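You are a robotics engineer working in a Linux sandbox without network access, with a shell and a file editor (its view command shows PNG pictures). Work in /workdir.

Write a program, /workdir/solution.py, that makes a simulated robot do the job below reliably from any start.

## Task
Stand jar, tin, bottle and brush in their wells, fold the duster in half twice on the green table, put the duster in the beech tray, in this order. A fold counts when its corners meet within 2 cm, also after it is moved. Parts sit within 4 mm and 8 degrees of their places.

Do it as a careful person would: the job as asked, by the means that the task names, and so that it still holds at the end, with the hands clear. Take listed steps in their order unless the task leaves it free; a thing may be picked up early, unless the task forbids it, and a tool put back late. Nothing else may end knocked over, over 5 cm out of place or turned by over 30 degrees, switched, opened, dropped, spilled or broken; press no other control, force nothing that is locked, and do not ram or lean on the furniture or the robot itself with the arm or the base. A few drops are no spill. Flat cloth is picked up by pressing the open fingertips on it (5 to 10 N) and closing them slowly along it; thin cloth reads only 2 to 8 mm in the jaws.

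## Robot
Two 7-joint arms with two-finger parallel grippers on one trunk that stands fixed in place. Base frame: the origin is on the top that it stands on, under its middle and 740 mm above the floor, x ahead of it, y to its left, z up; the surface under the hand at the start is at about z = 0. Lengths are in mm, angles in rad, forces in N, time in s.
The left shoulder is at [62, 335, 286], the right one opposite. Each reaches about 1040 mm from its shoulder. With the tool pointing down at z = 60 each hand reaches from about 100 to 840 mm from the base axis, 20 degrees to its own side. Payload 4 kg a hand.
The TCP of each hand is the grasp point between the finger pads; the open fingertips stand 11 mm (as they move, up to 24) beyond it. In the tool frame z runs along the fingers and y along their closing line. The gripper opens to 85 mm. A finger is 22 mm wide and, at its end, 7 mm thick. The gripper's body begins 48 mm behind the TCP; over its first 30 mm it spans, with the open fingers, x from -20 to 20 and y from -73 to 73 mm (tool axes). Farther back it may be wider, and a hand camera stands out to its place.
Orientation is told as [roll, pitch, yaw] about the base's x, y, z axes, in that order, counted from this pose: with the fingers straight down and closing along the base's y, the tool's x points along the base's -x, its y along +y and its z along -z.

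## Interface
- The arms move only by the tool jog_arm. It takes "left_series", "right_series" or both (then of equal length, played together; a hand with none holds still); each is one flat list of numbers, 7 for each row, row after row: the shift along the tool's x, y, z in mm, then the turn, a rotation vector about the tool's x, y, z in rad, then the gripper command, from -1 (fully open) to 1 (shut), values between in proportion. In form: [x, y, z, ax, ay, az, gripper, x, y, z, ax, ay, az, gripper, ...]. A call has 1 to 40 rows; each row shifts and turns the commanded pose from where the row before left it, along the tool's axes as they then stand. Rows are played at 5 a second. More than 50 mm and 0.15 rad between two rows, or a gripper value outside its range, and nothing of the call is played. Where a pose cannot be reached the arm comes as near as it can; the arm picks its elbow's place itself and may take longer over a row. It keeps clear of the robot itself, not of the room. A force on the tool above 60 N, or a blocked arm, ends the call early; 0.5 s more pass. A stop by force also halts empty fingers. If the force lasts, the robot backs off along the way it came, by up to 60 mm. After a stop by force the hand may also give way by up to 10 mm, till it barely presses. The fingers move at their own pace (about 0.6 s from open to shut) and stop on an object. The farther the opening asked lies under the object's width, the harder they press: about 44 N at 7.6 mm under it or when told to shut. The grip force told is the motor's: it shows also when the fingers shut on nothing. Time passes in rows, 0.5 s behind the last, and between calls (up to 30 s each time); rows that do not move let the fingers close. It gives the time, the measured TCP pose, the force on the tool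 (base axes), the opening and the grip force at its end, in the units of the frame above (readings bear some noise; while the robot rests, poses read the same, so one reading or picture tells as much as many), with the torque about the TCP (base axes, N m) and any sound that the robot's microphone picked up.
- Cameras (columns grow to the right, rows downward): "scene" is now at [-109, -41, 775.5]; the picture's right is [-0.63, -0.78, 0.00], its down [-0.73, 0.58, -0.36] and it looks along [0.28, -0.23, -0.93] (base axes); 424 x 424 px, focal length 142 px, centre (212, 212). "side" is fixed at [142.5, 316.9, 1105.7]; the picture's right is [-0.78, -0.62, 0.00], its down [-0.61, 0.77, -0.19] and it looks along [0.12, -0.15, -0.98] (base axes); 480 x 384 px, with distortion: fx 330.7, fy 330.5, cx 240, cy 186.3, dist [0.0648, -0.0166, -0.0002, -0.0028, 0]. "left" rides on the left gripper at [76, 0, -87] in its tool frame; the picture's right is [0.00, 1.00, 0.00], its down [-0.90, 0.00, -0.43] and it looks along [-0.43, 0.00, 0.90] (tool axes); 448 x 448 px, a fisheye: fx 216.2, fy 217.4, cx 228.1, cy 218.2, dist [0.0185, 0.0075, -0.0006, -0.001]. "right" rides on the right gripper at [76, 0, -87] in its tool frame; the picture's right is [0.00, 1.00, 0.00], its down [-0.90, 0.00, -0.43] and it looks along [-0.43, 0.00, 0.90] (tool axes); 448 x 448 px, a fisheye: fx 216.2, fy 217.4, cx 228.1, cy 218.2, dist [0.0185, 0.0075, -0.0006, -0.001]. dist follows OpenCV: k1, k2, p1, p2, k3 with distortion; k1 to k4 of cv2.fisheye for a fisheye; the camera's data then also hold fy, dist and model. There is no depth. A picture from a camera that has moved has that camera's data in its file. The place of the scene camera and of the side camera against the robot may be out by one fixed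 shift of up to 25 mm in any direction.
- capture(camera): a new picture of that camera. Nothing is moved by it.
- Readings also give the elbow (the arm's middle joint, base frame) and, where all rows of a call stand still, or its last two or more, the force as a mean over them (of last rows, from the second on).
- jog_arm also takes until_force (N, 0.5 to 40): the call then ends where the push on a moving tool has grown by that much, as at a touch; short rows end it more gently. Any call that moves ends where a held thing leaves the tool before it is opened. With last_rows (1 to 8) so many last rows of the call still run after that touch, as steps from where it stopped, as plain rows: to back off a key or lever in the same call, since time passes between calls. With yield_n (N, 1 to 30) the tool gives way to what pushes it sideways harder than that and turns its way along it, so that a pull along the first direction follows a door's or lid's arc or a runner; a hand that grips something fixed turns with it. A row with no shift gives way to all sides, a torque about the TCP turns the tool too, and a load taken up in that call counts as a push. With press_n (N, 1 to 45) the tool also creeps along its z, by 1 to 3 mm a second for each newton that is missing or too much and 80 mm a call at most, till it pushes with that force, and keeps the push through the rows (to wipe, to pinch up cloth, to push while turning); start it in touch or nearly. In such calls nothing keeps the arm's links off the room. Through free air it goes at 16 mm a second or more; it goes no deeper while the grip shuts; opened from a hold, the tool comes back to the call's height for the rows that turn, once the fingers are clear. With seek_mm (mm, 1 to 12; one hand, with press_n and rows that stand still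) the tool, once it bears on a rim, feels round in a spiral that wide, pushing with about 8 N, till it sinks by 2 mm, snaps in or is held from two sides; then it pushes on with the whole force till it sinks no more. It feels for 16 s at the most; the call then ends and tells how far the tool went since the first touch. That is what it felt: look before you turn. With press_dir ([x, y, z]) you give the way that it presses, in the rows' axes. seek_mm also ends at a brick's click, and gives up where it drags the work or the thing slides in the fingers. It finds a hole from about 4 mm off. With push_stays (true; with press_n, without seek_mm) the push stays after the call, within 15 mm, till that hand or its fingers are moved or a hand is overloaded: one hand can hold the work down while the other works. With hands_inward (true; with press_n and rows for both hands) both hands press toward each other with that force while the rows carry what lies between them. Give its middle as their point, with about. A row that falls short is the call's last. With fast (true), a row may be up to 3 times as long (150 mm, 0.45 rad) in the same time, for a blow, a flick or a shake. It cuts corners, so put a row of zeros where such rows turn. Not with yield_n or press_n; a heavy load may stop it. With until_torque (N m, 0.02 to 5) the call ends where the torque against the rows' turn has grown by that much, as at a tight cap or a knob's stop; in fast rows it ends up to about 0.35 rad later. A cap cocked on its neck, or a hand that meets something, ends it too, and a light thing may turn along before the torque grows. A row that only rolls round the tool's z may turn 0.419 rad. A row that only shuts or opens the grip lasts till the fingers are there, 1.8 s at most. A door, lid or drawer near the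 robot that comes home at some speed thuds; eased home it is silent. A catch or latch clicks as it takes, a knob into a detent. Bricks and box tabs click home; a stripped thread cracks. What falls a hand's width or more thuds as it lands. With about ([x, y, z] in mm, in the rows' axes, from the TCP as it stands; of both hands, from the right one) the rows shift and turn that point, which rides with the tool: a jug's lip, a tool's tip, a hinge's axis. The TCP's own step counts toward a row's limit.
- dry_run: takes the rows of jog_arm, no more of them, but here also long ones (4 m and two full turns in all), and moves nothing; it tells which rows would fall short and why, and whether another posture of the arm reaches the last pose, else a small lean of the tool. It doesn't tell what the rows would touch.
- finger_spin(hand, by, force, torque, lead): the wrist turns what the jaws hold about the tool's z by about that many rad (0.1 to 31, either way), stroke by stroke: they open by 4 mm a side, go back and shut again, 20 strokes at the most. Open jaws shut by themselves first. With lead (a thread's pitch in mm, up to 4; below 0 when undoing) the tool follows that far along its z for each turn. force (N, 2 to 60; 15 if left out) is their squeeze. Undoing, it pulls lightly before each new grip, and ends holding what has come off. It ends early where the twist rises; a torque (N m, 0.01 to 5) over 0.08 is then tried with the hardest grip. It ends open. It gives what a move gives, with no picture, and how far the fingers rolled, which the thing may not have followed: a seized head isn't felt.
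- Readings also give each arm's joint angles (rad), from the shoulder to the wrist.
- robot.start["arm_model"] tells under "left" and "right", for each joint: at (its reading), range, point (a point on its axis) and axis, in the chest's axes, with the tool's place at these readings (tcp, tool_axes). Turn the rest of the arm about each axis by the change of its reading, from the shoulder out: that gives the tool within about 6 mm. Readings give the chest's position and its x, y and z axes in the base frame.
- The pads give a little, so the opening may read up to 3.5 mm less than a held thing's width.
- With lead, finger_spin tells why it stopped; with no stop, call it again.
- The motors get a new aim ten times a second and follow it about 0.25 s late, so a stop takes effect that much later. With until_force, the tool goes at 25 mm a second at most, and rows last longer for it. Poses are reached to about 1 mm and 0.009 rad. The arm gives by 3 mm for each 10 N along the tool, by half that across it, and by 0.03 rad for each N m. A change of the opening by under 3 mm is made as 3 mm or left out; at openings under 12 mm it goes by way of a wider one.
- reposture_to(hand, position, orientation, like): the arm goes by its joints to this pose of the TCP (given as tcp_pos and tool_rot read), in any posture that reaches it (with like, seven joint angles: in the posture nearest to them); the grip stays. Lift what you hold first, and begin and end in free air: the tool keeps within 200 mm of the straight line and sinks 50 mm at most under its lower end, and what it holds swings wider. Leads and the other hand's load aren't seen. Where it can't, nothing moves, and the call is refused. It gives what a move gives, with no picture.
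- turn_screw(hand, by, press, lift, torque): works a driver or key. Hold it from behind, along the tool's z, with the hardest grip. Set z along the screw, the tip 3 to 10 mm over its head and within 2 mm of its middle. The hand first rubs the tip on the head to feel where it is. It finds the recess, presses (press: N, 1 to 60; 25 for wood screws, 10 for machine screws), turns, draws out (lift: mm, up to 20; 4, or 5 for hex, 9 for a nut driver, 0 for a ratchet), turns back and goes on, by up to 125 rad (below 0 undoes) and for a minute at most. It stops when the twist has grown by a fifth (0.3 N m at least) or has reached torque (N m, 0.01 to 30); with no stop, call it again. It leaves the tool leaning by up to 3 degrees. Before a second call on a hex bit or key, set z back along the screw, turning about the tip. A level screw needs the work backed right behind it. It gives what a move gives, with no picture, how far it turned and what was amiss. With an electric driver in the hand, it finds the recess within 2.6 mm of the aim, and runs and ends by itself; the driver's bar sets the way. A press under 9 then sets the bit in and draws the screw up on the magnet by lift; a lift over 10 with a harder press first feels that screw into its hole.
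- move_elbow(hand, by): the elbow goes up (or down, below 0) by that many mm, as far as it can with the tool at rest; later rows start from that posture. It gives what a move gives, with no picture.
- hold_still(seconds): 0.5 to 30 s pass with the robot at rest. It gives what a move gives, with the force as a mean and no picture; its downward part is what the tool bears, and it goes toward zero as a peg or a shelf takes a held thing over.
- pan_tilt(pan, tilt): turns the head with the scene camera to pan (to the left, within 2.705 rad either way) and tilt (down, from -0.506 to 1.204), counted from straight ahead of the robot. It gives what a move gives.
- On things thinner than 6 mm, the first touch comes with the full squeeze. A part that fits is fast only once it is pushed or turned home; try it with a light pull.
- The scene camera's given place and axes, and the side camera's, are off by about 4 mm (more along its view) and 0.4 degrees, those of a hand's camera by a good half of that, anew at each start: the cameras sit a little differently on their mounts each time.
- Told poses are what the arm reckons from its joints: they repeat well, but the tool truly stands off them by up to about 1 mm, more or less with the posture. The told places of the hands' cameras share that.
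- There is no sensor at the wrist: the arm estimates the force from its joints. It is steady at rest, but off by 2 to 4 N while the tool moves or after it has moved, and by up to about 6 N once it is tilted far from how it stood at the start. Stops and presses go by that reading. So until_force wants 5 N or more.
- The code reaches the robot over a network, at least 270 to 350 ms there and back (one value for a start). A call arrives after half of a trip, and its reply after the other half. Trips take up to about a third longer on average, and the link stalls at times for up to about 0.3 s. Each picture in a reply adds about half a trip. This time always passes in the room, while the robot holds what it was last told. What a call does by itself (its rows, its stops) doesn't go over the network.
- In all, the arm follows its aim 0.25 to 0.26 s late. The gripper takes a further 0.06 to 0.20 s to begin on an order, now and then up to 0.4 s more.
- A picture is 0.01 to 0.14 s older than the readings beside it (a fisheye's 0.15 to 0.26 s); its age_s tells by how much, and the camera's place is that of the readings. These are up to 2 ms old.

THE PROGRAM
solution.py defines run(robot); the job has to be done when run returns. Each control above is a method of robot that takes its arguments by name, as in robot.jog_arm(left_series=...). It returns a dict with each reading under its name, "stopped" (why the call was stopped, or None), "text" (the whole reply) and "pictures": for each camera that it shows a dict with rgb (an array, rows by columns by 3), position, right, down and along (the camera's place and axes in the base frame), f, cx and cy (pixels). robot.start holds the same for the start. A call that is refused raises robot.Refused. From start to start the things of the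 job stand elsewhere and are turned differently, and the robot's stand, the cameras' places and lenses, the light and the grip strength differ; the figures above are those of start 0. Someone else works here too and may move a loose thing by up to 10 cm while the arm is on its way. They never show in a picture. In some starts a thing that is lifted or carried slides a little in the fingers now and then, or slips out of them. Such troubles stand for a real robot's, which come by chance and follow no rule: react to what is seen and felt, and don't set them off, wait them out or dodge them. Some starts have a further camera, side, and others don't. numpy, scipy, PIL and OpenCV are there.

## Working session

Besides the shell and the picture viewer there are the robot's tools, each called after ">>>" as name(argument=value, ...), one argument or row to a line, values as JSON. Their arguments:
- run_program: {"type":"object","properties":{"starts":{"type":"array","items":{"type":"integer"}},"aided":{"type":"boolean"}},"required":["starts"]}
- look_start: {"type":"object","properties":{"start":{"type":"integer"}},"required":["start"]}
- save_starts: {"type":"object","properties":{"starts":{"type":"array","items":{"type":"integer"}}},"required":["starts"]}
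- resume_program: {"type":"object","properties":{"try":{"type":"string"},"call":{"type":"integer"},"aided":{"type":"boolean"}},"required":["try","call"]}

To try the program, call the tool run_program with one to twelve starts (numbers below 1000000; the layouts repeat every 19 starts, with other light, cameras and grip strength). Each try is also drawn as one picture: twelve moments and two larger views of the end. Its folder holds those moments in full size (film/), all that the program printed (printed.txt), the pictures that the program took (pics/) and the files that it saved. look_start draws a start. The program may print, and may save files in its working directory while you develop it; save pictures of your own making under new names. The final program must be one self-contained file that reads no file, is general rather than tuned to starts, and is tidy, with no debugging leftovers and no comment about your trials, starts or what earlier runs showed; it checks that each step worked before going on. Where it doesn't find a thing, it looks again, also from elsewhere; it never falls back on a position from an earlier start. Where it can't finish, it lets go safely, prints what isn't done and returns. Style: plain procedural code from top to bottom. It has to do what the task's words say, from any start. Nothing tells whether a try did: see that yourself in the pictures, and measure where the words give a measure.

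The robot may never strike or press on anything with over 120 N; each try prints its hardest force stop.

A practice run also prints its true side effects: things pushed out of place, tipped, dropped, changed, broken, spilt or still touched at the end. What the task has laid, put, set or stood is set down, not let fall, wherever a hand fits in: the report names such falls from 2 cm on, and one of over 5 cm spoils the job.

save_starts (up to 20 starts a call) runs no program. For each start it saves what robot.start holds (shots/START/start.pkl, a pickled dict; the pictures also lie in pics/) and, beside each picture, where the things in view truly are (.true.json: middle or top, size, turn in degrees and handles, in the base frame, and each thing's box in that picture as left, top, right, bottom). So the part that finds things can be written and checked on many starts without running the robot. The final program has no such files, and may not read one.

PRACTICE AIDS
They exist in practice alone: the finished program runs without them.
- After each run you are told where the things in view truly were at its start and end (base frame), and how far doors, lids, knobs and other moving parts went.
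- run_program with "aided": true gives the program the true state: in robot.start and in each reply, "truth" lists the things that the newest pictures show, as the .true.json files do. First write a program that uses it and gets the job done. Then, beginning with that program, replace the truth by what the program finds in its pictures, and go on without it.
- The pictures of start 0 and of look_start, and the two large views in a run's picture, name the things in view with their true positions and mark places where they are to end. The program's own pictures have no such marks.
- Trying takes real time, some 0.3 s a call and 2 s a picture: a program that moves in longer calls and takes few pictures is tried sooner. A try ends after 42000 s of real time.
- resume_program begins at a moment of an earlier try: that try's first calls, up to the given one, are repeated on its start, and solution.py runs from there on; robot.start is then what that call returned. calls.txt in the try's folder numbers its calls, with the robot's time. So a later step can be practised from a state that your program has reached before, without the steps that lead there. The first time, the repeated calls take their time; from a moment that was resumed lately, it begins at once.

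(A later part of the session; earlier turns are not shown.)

```bash
cd /workdir; cat > dev/mont.py <<'E'
import pickle,sys,numpy as np,cv2
cam=sys.argv[1]; out=sys.argv[2]; ids=[int(a) for a in sys.argv[3:]]
ims=[]
for i in ids:
    s=pickle.load(open(f'shots/{i}/start.pkl','rb'))
    im=s['pictures'][cam]['rgb'][:,:,::-1].copy()
    cv2.putText(im,str(i),(5,20),0,0.7,(0,255,255),2)
    ims.append(im)
n=4 if len(ims)>9 else 3
while len(ims)%n: ims.append(ims[0]*0)
cv2.imwrite(out,np.vstack([np.hstack(ims[k:k+n]) for k in range(0,len(ims),n)]))
E
python3 dev/mont.py right out/r1.png 0 1 2 3 4 5 6 7 8 9 10 11; python3 dev/mont.py left out/l1.png 0 1 2 3 4 5 6 7 8 9 10 11;  python3 dev/mont.py scene out/s1.png 0 1 2 3 4 5 6 7 8 9 10 11
```

```text
(no output)
```

View /workdir/out/r1.png

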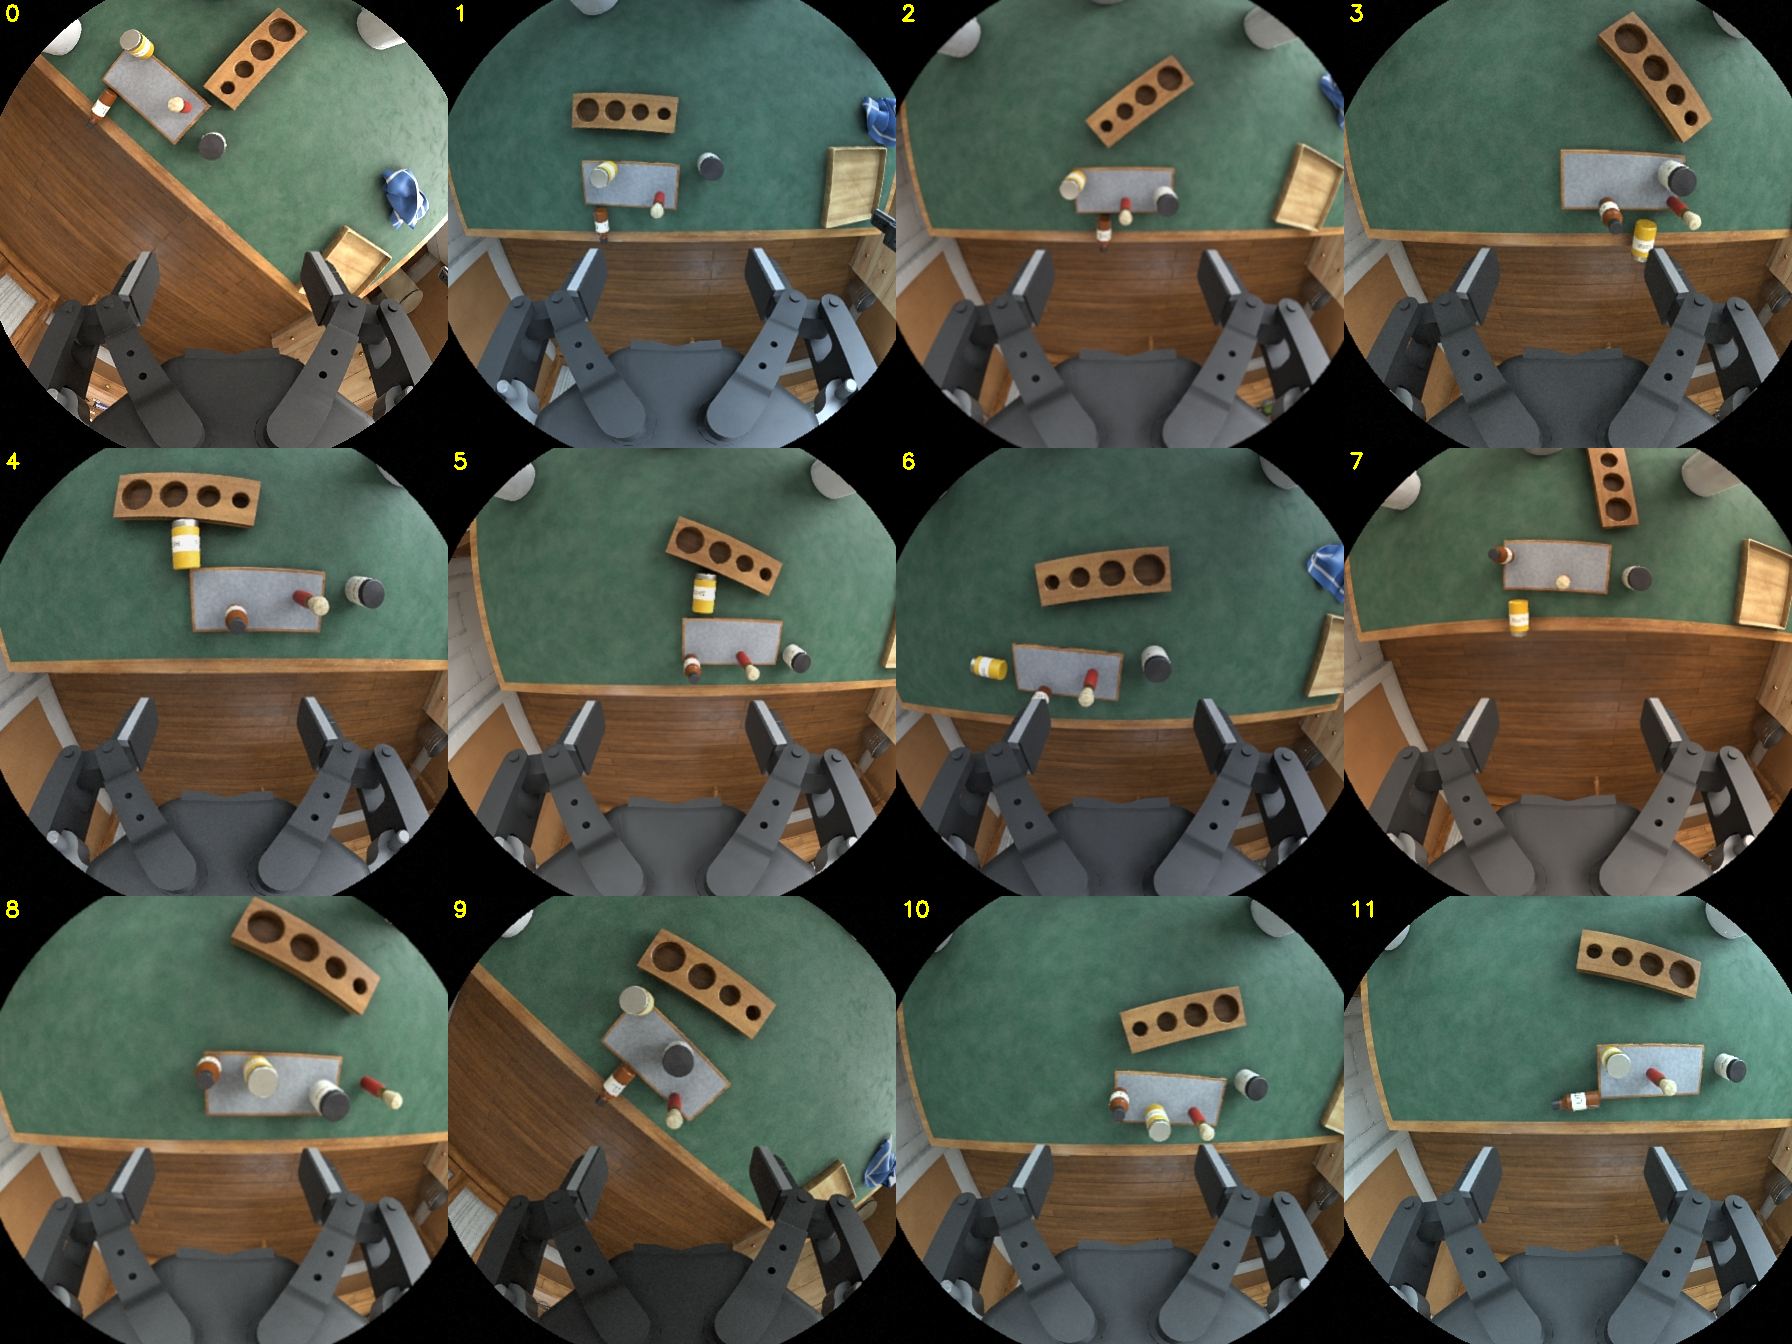

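View /workdir/out/l1.png

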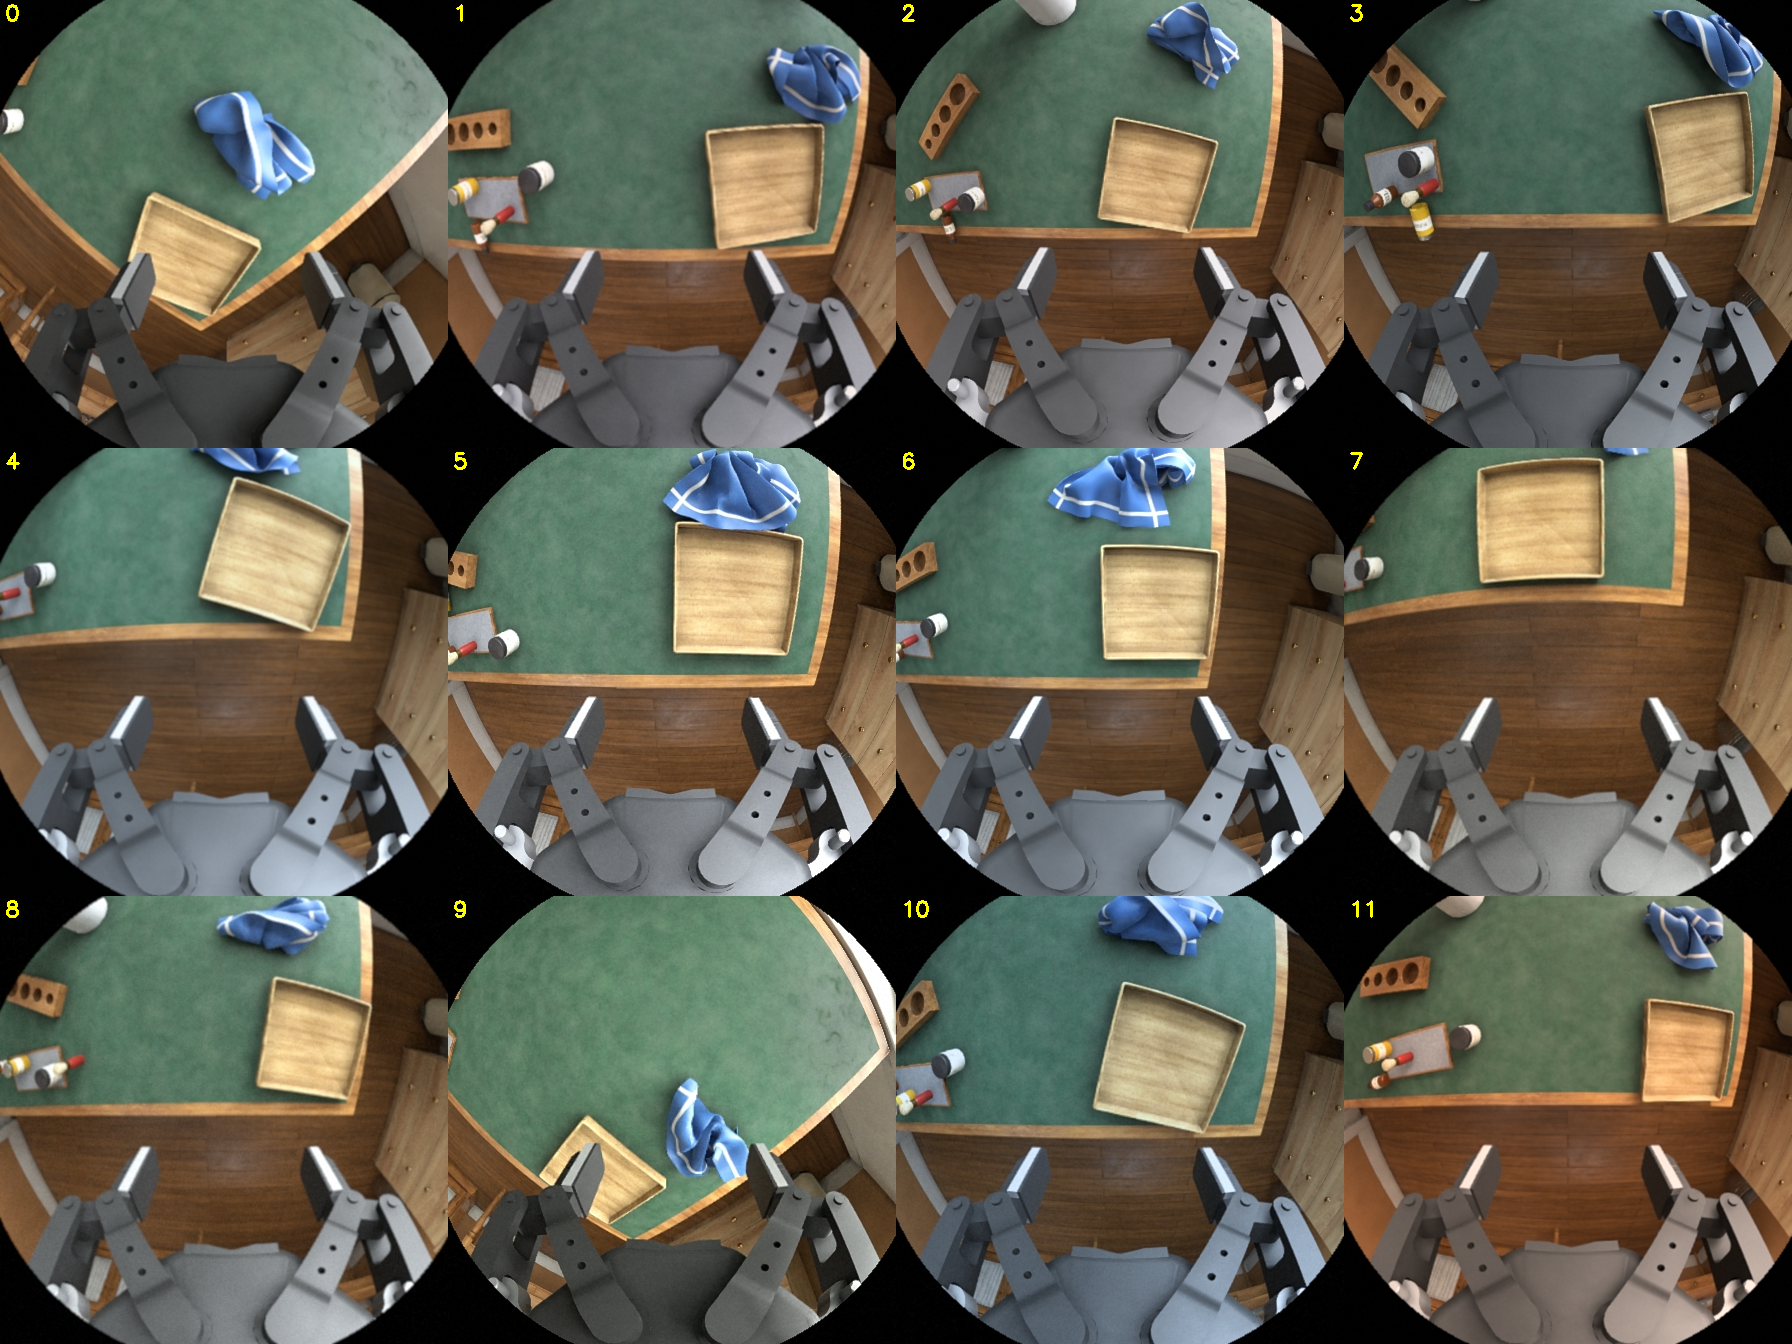

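View /workdir/out/s1.png

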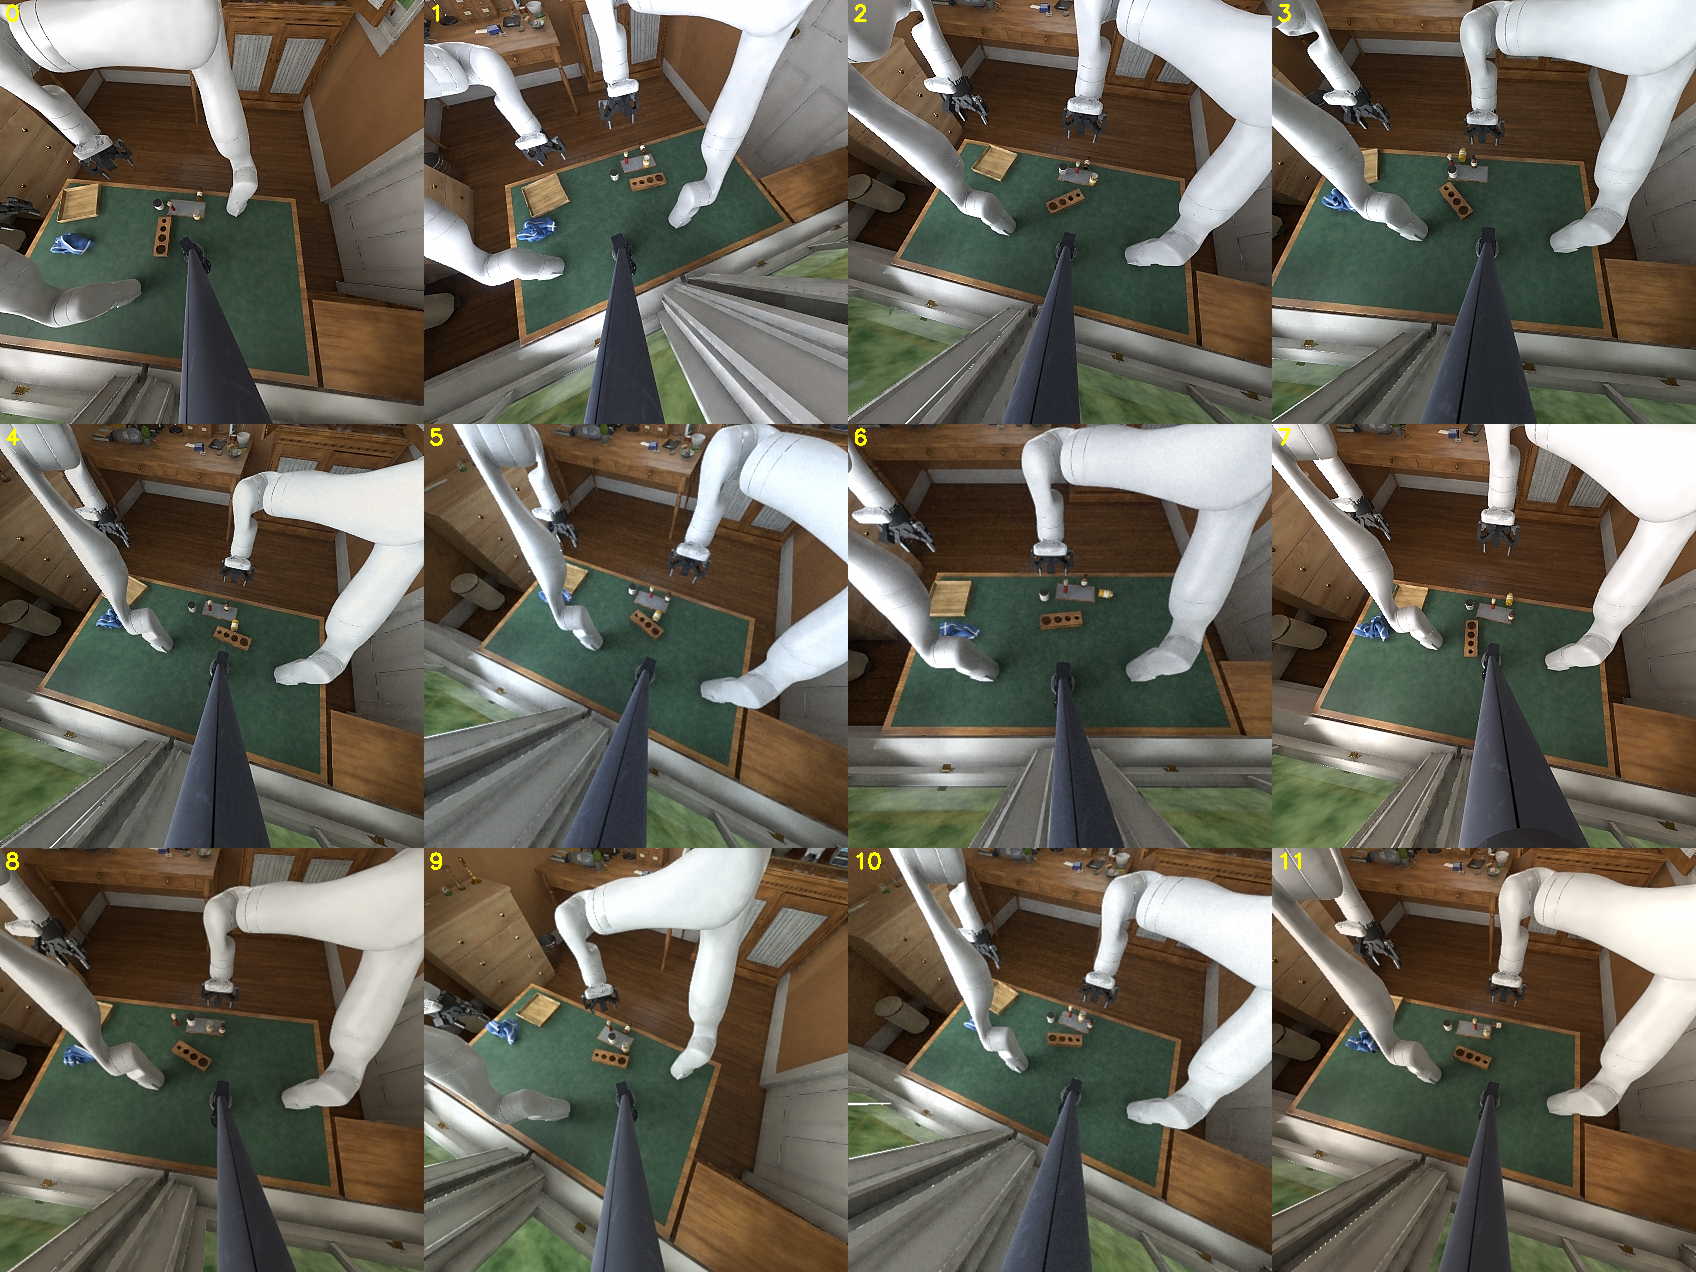

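```bash
cd /workdir; cat > dev/base.py <<'E'
import math, time, pickle
import numpy as np, cv2
from scipy.spatial.transform import Rotation as Rot, Slerp

R0=np.diag([-1.,1.,-1.])
S={}
def rot_of(rpy): return Rot.from_euler('xyz',rpy).as_matrix()@R0
def rpy_of(R): return Rot.from_matrix(R@R0).as_euler('xyz')
def down(yaw): return rot_of([0,0,yaw])
def init(robot):
    S['robot']=robot; S['r']=robot.start
    S['grip']={h:(-1. if robot.start[h+'_opening']>80 else 1.) for h in('left','right')}
    S['n']=0; S['t0']=time.time()
def call(name,**k):
    t=time.time()
    r=getattr(S['robot'],name)(**k)
    if 'left_tcp_pos' in r: S['r']=r
    S['n']+=1
    print(f"[{S['n']}] {name} wall {time.time()-t:.1f} t={r.get('time_s')} stopped={r.get('stopped')} pics={list(r.get('pictures',{}))}")
    return r
def pose(h):
    r=S['r']; return np.array(r[h+'_tcp_pos'],float),rot_of(r[h+'_tool_rot'])
def rows_for(h,poses,grips):
    p,R=pose(h); out=[]
    for (q,Q),g in zip(poses,grips):
        out+=list(R.T@(q-p))+list(Rot.from_matrix(R.T@Q).as_rotvec())+[g]
        p,R=q,Q
    return [float(v) for v in out]
def interp(p,R,q,Q,n):
    w=Rot.from_matrix(Q@R.T).as_rotvec()
    return [(p+(q-p)*k/n,Rot.from_rotvec(w*k/n).as_matrix()@R) for k in range(1,n+1)]
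def nsteps(p,R,q,Q,step,turn=0.14):
    return max(1,math.ceil(np.linalg.norm(q-p)/step),math.ceil(Rot.from_matrix(Q@R.T).magnitude()/turn))
def play(paths,grips=None,**k):
    n=len(next(iter(paths.values()))); r=None
    for a in range(0,n,40):
        arg={}
        for h,P in paths.items():
            g=grips[h][a:a+40] if grips and h in grips else [S['grip'][h]]*len(P[a:a+40])
            arg[h+'_series']=rows_for(h,P[a:a+40],g); S['grip'][h]=g[-1]
        r=call('jog_arm',**arg,**k)
        if r['stopped']: break
    return r
def move(h,q,Q=None,step=45,grip=None,**k):
    p,R=pose(h); q=np.array(q,float); Q=R if Q is None else Q
    if grip is not None: S['grip'][h]=grip
    return play({h:interp(p,R,q,Q,nsteps(p,R,q,Q,step))},**k)
def move2(tl,tr,step=45,**k):
    T={'left':tl,'right':tr}; P={}
    n=max(nsteps(*pose(h),np.array(T[h][0],float),T[h][1],step) for h in T)
    return play({h:interp(*pose(h),np.array(T[h][0],float),T[h][1],n) for h in T},**k)
def grip(h,g,n=1,**k):
    g0=S['grip'][h]
    return play({h:[pose(h)]*n},{h:[g0+(g-g0)*(i+1)/n for i in range(n)]},**k)
def snap(cam,tag=None):
    r=call('capture',camera=cam)
    p=r['pictures'][cam]
    if tag: pickle.dump((p,r.get('truth'),{k:v for k,v in S['r'].items() if k!='pictures'}),open(f'{tag}.pkl','wb'))
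    return p
def truth(name,r=None):
    r=r or S['r']
    T=r['truth']; T=T['things'] if isinstance(T,dict) else T
    for t in T:
        if t['name']==name and 'centre' in t: return t
def show(h):
    r=S['r']; print('   ',h,r[h+'_tcp_pos'],r[h+'_tool_rot'],'F',r[h+'_contact_force'],'open',r[h+'_opening'],'ff',r[h+'_finger_force'],r[h+'_joint angles'])
E
cat > dev/e1.py <<'E'
def run(robot):
    import os
    print(os.getcwd(), os.listdir('.'))
    init(robot)
    print(robot.start['truth'])
    d=truth('duster'); c=np.array(d['centre'])
    r=move('left',[c[0]+40,c[1],150],down(0)); print(r['text']); print(r.keys())
    snap('left','a1')
    b=truth('polish board'); c2=np.array(b['centre'])
    move('right',[c2[0],c2[1],150],down(0)); snap('right','a2')
    o=truth('oak holder'); c2=np.array(o['centre'])
    move('right',[c2[0]+20,c2[1],120],down(0)); snap('right','a3')
    r=call('dry_run',right_series=[0,0,0,0,0,2.5,-1]); print(r['text'],r.keys())
    r=call('dry_run',right_series=[0,0,0,0,0,-2.5,-1]); print(r['text'])
    move('right',[c2[0]+120,c2[1]-100,250],down(0))
    move('left',[c[0],c[1],80],down(0))
    r=move('left',[c[0],c[1],20],step=15); show('left')
    grip('left',1,5); show('left')
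    move('left',[c[0]+30,c[1]-60,330],step=30); show('left')
    r=snap('left','a4'); snap('right','a5'); snap('scene')
    r=call('hold_still',seconds=5); print(r['text'])
    r=call('capture',camera='side'); print(r['text'],r.keys())
E
cat dev/base.py dev/e1.py > solution.py
```

```text
(no output)
```

>>> run_program(
  starts=[1],
  aided=true,
)

```text
start 1: the program ran to its end; ended at 29 s after 18 calls; force stops 0; side effects: flannel is still touched; picture: runs/003_start1/film.png
truly, at the start (base frame, mm): oak holder middle [326.0, -272.0, 14.0], turned 83.0 degrees; beeswax jar middle [436.0, -104.0, 27.0], turned -14.0 degrees; polish tin middle [444.0, -311.0, 43.0], turned -168.0 degrees; oil bottle middle [575.0, -342.0, 15.0], turned 86.0 degrees; stubby brush middle [504.0, -205.0, 53.0], turned -139.0 degrees; duster middle [265.0, 373.0, 24.0], its own corners [[215.0, 388.0, 1.0], [294.0, 465.0, 8.0], [338.0, 424.0, 1.0], [242.0, 317.0, 30.0]], 18% lying open; green table top [215.0, -190.0, 0.0], turned 90.0 degrees; beech tray top [463.0, 300.0, 4.0], turned 99.0 degrees; beech tray middle [463.0, 300.0, 13.0], turned 99.0 degrees; polish board middle [479.0, -272.0, 4.0], turned 86.0 degrees
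truly, at the end (base frame, mm): oak holder middle [326.0, -272.0, 14.0], turned 83.0 degrees; beeswax jar middle [436.0, -104.0, 27.0], turned -14.0 degrees; polish tin middle [444.0, -311.0, 43.0], turned -168.0 degrees; oil bottle middle [575.0, -342.0, 15.0], turned 86.0 degrees; stubby brush middle [504.0, -205.0, 53.0], turned -139.0 degrees; duster middle [277.0, 315.0, 145.0], its own corners [[255.0, 379.0, 1.0], [263.0, 296.0, 211.0], [323.0, 386.0, 218.0], [274.0, 248.0, 1.0]], 15% lying open; green table top [215.0, -190.0, 0.0], turned 90.0 degrees; beech tray top [463.0, 300.0, 4.0], turned 99.0 degrees; polish board middle [479.0, -272.0, 4.0], turned 86.0 degrees; beech tray middle [463.0, 300.0, 13.0], turned 99.0 degrees
st axes', 'head pan, tilt', 'truth', 'pictures'])
[2] capture wall 0.8 t=None stopped=None pics=['left']
[3] jog_arm wall 1.6 t=5.0 stopped=None pics=[]
[4] capture wall 0.9 t=None stopped=None pics=['right']
[5] jog_arm wall 1.3 t=7.1 stopped=None pics=[]
[6] capture wall 0.9 t=None stopped=None pics=['right']
[7] dry_run wall 0.3 t=None stopped=None pics=[]
every row is in reach dict_keys(['stopped', 'text', 'every row is in reach', 'truth', 'pictures'])
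[8] dry_run wall 0.4 t=None stopped=None pics=[]
right hand would fall short: row 1 (row 1: joint 6, 7 at its end (1 is at the shoulder); short by 1.0 mm and 0.716 rad; another posture of the arm reaches the last pose)
[9] jog_arm wall 1.3 t=10.1 stopped=None pics=[]
[10] jog_arm wall 2.5 t=13.7 stopped=None pics=[]
[11] jog_arm wall 0.9 t=14.7 stopped=None pics=[]
    left [265.9, 373.5, 77.2] [0.0, 0.0, 0.0] F [1.4, -0.2, 0.1] open 85.2 ff 0.0 [-1.129, 0.895, -1.496, 2.534, 1.192, 0.993, 1.876]
[12] jog_arm wall 7.1 t=18.2 stopped=None pics=[]
    left [265.6, 373.7, 77.1] [0.0, 0.0, 0.0] F [1.5, -0.2, 0.1] open 2.0 ff 32.1 [-1.129, 0.895, -1.496, 2.534, 1.194, 0.993, 1.876]
[13] jog_arm wall 9.0 t=20.8 stopped=None pics=[]
    left [297.1, 313.8, 330.3] [0.0, 0.004, -0.002] F [1.7, 0.6, -0.4] open 2.0 ff 32.6 [-1.285, 0.632, -2.126, 1.909, 0.522, 1.599, 2.217]
[14] capture wall 2.1 t=None stopped=None pics=['left']
[15] capture wall 2.5 t=None stopped=None pics=['right']
[16] capture wall 1.9 t=None stopped=None pics=['scene']
[17] hold_still wall 16.6 t=28.1 stopped=None pics=[]
time_s: 28.1
left_tcp_pos: [297.1, 313.8, 330.6]
left_tool_rot: [0.0, 0.004, -0.002]
left_contact_force: [1.2, 0.3, -1.0]
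left_mean force: [1.16, 0.23, -1.02]
left_wrist_torque: [-0.13, 0.09, -0.14]
left_opening: 2.0
left_finger_force: 32.8
left_joint angles: [-1.285, 0.632, -2.126, 1.908, 0.522, 1.6, 2.217]
left_elbow: [114.0, 568.0, 628.9]
right_tcp_pos: [446.6, -372.5, 249.6]
right_tool_rot: [0.0, 0.0, 0.0]
right_contact_force: [-0.2, 0.0, -0.2]
right_mean force: [-0.16, 0.07, -0.27]
right_wrist_torque: [-0.03, 0.07, -0.08]
right_opening: 85.2
right_finger_force: 0.1
right_joint angles: [-0.693, 0.347, -0.775, 1.742, 0.262, 1.159, 2.985]
right_elbow: [162.1, -423.9, 683.0]
chest position: [0.0, -0.0, 285.9]
chest axes: [[1.0, 0.0, 0.0], [0.0, 1.0, 0.0], [0.0, 0.0, 1.0]]
head pan, tilt: [-0.382, 1.201]
[18] capture wall 1.7 t=None stopped=None pics=['side']
taken dict_keys(['stopped', 'text', 'taken', 'truth', 'pictures'])
```

```bash
cd /workdir; ls -R runs/003_start1; head -c 3500 runs/003_start1/printed.txt; cat runs/003_start1/calls.txt
```

```text
runs/003_start1:
a1.pkl
a2.pkl
a3.pkl
a4.pkl
a5.pkl
calls.txt
film
film.png
pics
printed.txt
solution.py

runs/003_start1/film:
00_0s.png
01_5s.png
02_5s.png
03_14s.png
04_14s.png
05_21s.png
06_21s.png
07_22s.png
08_22s.png
09_28s.png
10_28s.png
11_29s.png

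runs/003_start1/pics:
000_left.json
000_left.png
000_right.json
000_right.png
000_scene.json
000_scene.png
000_side.json
000_side.png
002_left.json
002_left.png
004_right.json
004_right.png
007_right.json
007_right.png
017_left.json
017_left.png
018_right.json
018_right.png
019_scene.json
019_scene.png
022_side.json
022_side.png
/workdir/runs/003_start1 ['.link', 'solution.py', 'printed.txt', 'pics']
[{'name': 'oak holder', 'centre': [326.0, -272.0, 14.0], 'size': [205.0, 68.0, 28.0], 'yaw': 83.0, 'tilt': 0, 'foot_top_z': [0.0, 28.0]}, {'name': 'beeswax jar', 'centre': [436.0, -104.0, 27.0], 'size': [46.0, 46.0, 54.0], 'yaw': -14.0, 'tilt': 0, 'foot_top_z': [0.0, 54.0]}, {'name': 'polish tin', 'centre': [444.0, -311.0, 43.0], 'size': [38.0, 38.0, 69.0], 'yaw': -168.0, 'tilt': 0, 'foot_top_z': [8.0, 77.0]}, {'name': 'oil bottle', 'centre': [575.0, -342.0, 15.0], 'size': [30.0, 30.0, 84.0], 'yaw': 86.0, 'tilt': 90, 'foot_top_z': [-3.0, 32.0]}, {'name': 'stubby brush', 'centre': [504.0, -205.0, 53.0], 'size': [24.0, 24.0, 90.0], 'yaw': -139.0, 'tilt': 0, 'foot_top_z': [8.0, 98.0]}, {'name': 'duster', 'centre': [265.0, 373.0, 24.0], 'corners': [[338.0, 424.0, 1.0], [268.0, 475.0, 6.0], [233.0, 291.0, 1.0], [272.0, 276.0, 28.0]], 'top_z': 72.0, 'own_corners': [[215.0, 388.0, 1.0], [294.0, 465.0, 8.0], [338.0, 424.0, 1.0], [242.0, 317.0, 30.0]], 'lies_open': 0.18}, {'name': 'green table', 'top': [215.0, -190.0, 0.0], 'size': [1400.0, 800.0], 'yaw': 90.0}, {'name': 'beech tray', 'top': [463.0, 300.0, 4.0], 'size': [195.0, 195.0], 'yaw': 99.0}, {'name': 'beech tray', 'centre': [463.0, 300.0, 13.0], 'size': [205.0, 205.0, 26.0], 'yaw': 99.0, 'tilt': 0, 'foot_top_z': [0.0, 26.0]}, {'name': 'polish board', 'centre': [479.0, -272.0, 4.0], 'size': [210.0, 100.0, 8.0], 'yaw': 86.0, 'tilt':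 0, 'foot_top_z': [0.0, 8.0]}]
[1] jog_arm wall 1.5 t=2.3 stopped=None pics=[]
time_s: 2.3
left_tcp_pos: [304.7, 372.8, 150.2]
left_tool_rot: [-0.002, 0.0, 0.0]
left_contact_force: [0.8, 0.4, 0.9]
left_wrist_torque: [-0.07, 0.04, -0.03]
left_opening: 85.2
left_finger_force: 0.0
left_joint angles: [-0.911, 0.199, -0.827, 2.32, 0.223, 0.698, 3.063]
left_elbow: [102.1, 397.1, 699.1]
right_tcp_pos: [426.4, -171.9, 350.7]
right_tool_rot: [0.0, 0.0, 0.0]
right_contact_force: [-0.1, -0.1, 0.1]
right_wrist_torque: [0.01, -0.03, -0.02]
right_opening: 85.2
right_finger_force: 0.0
right_joint angles: [-0.18, 0.295, -0.796, 1.463, 0.209, 1.473, 2.525]
right_elbow: [175.0, -358.1, 690.1]
left joints allow a turn about the tool's z of: [1.571, -6.283]
chest position: [0.0, -0.0, 285.9]
chest axes: [[1.0, 0.0, 0.0], [0.0, 1.0, 0.0], [0.0, 0.0, 1.0]]
head pan, tilt: [-0.382, 1.201]
dict_keys(['stopped', 'text', 'time_s', 'left_tcp_pos', 'left_tool_rot', 'left_contact_force', 'left_wrist_torque', 'left_opening', 'left_finger_force', 'left_joint angles', 'left_elbow', 'right_tcp_pos', 'right_tool_rot', 'right_contact_force', 'right_wrist_torque', 'right_opening', 'right_finger_force', 'right_joint angles', 'right_elbow', "left joints allow a turn about the tool's z of", 'chest position', 'chest axes', 'head pan, tilt', 'truth', 'pictures'])
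[2] capture wall 0.8 t=None stopped=None pics=['left']
[3] jog_arm wall 1.6 t=5.0 stopped=None pics=[]
[4] capture wall 0.9 t=None stopped=None pics=['right']
[5] jog_arm wall 1.3 t=7.1 stopped=None pics=[]
[6] capture wall 0.9 t=None stopped=None pics=['right']
[7] dry_run wall 0.3 t=None stopped=None pics=[]
every row is in reach dict_keys(['stopped', 'text', 'every row is in reach', 'truth', 'pictures'])
[8] dry_run wall 0.4 t=None stopped=None pics=[]
right hand would fall short: row 1 (row 1: joint 6, 7 at its end (1 is at the shoulder); short by 1.0 mm and 0.716 rad; another posture of the arm reaches the last pose)
[9] jog_arm wall 1.3 t=10.1 stopped=None pics=[]
[1 2.3 s jog_arm
2 2.6 s capture
3 5.0 s jog_arm
4 5.3 s capture
5 7.1 s jog_arm
6 7.5 s capture
7 8.0 s dry_run
8 8.3 s dry_run
9 10.1 s jog_arm
10 13.7 s jog_arm
11 14.7 s jog_arm
12 18.2 s jog_arm
13 20.8 s jog_arm
14 21.1 s capture
15 21.6 s capture
16 22.1 s capture
17 28.1 s hold_still
18 28.4 s capture
```

View /workdir/runs/003_start1/film.png

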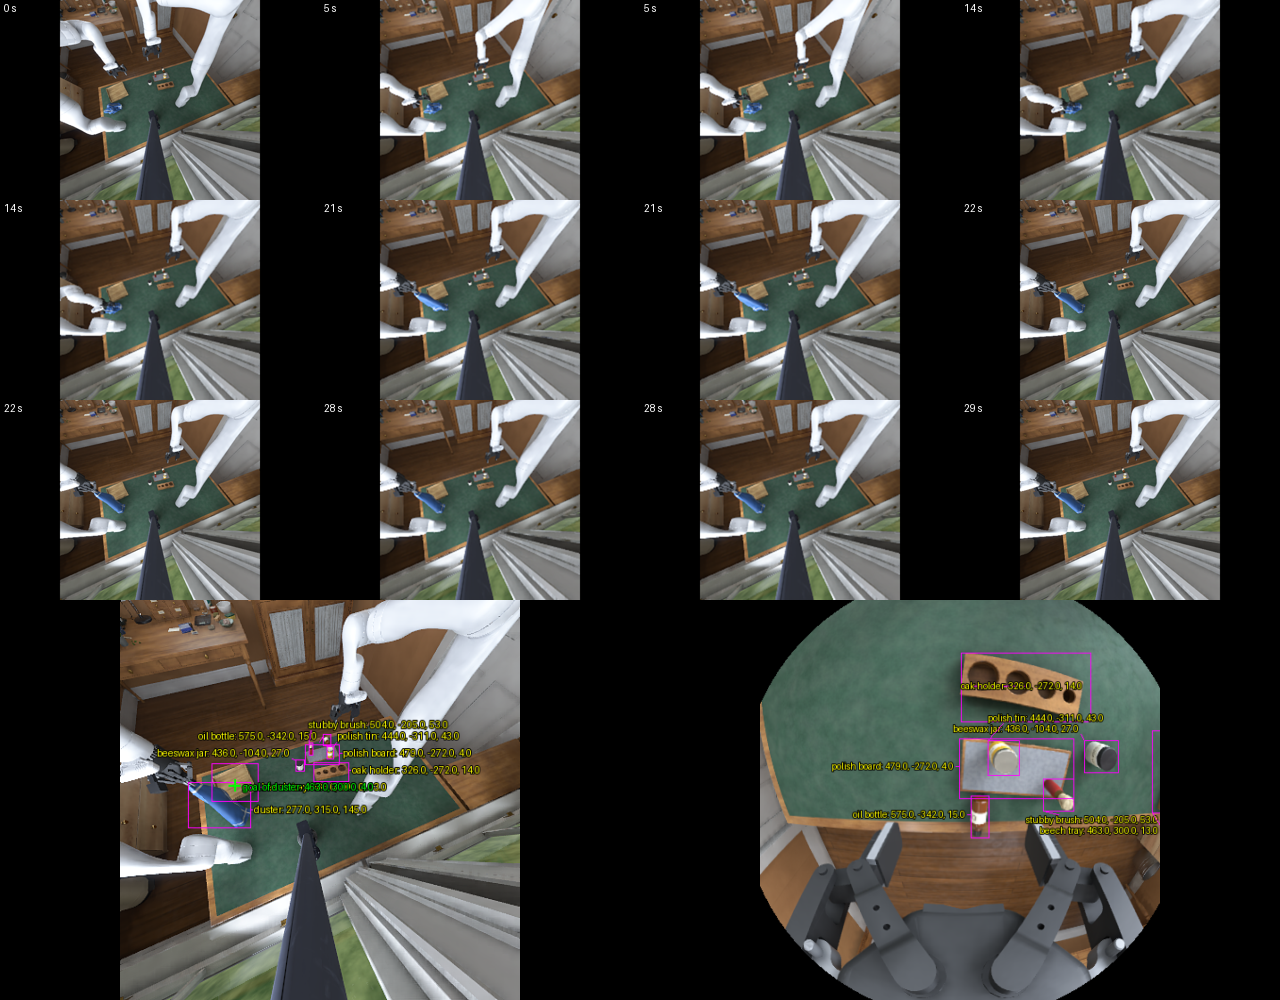

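```bash
cd /workdir; cat > dev/tile.py <<'E'
import sys,cv2,numpy as np
out=sys.argv[1]; n=int(sys.argv[2]); sc=float(sys.argv[3]); fs=sys.argv[4:]
ims=[]
for f in fs:
    im=cv2.imread(f); im=cv2.resize(im,None,fx=sc,fy=sc,interpolation=cv2.INTER_CUBIC if sc>1 else cv2.INTER_AREA)
    cv2.putText(im,f.split('/')[-1][:-4],(3,14),0,0.5,(0,255,255),1); ims.append(im)
H=max(i.shape[0] for i in ims); W=max(i.shape[1] for i in ims)
ims=[cv2.copyMakeBorder(i,0,H-i.shape[0],0,W-i.shape[1],0) for i in ims]
while len(ims)%n: ims.append(ims[0]*0)
cv2.imwrite(out,np.vstack([np.hstack(ims[k:k+n]) for k in range(0,len(ims),n)]))
E
p=runs/003_start1/pics; python3 dev/tile.py out/t.png 2 1.8 $p/002_left.png $p/004_right.png $p/007_right.png $p/017_left.png; tail -n 60 runs/003_start1/printed.txt | head -20
```

```text
left_joint angles: [-0.911, 0.199, -0.827, 2.32, 0.223, 0.698, 3.063]
left_elbow: [102.1, 397.1, 699.1]
right_tcp_pos: [426.4, -171.9, 350.7]
right_tool_rot: [0.0, 0.0, 0.0]
right_contact_force: [-0.1, -0.1, 0.1]
right_wrist_torque: [0.01, -0.03, -0.02]
right_opening: 85.2
right_finger_force: 0.0
right_joint angles: [-0.18, 0.295, -0.796, 1.463, 0.209, 1.473, 2.525]
right_elbow: [175.0, -358.1, 690.1]
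left joints allow a turn about the tool's z of: [1.571, -6.283]
chest position: [0.0, -0.0, 285.9]
chest axes: [[1.0, 0.0, 0.0], [0.0, 1.0, 0.0], [0.0, 0.0, 1.0]]
head pan, tilt: [-0.382, 1.201]
dict_keys(['stopped', 'text', 'time_s', 'left_tcp_pos', 'left_tool_rot', 'left_contact_force', 'left_wrist_torque', 'left_opening', 'left_finger_force', 'left_joint angles', 'left_elbow', 'right_tcp_pos', 'right_tool_rot', 'right_contact_force', 'right_wrist_torque', 'right_opening', 'right_finger_force', 'right_joint angles', 'right_elbow', "left joints allow a turn about the tool's z of", 'chest position', 'chest axes', 'head pan, tilt', 'truth', 'pictures'])
[2] capture wall 0.8 t=None stopped=None pics=['left']
[3] jog_arm wall 1.6 t=5.0 stopped=None pics=[]
[4] capture wall 0.9 t=None stopped=None pics=['right']
[5] jog_arm wall 1.3 t=7.1 stopped=None pics=[]
[6] capture wall 0.9 t=None stopped=None pics=['right']
```

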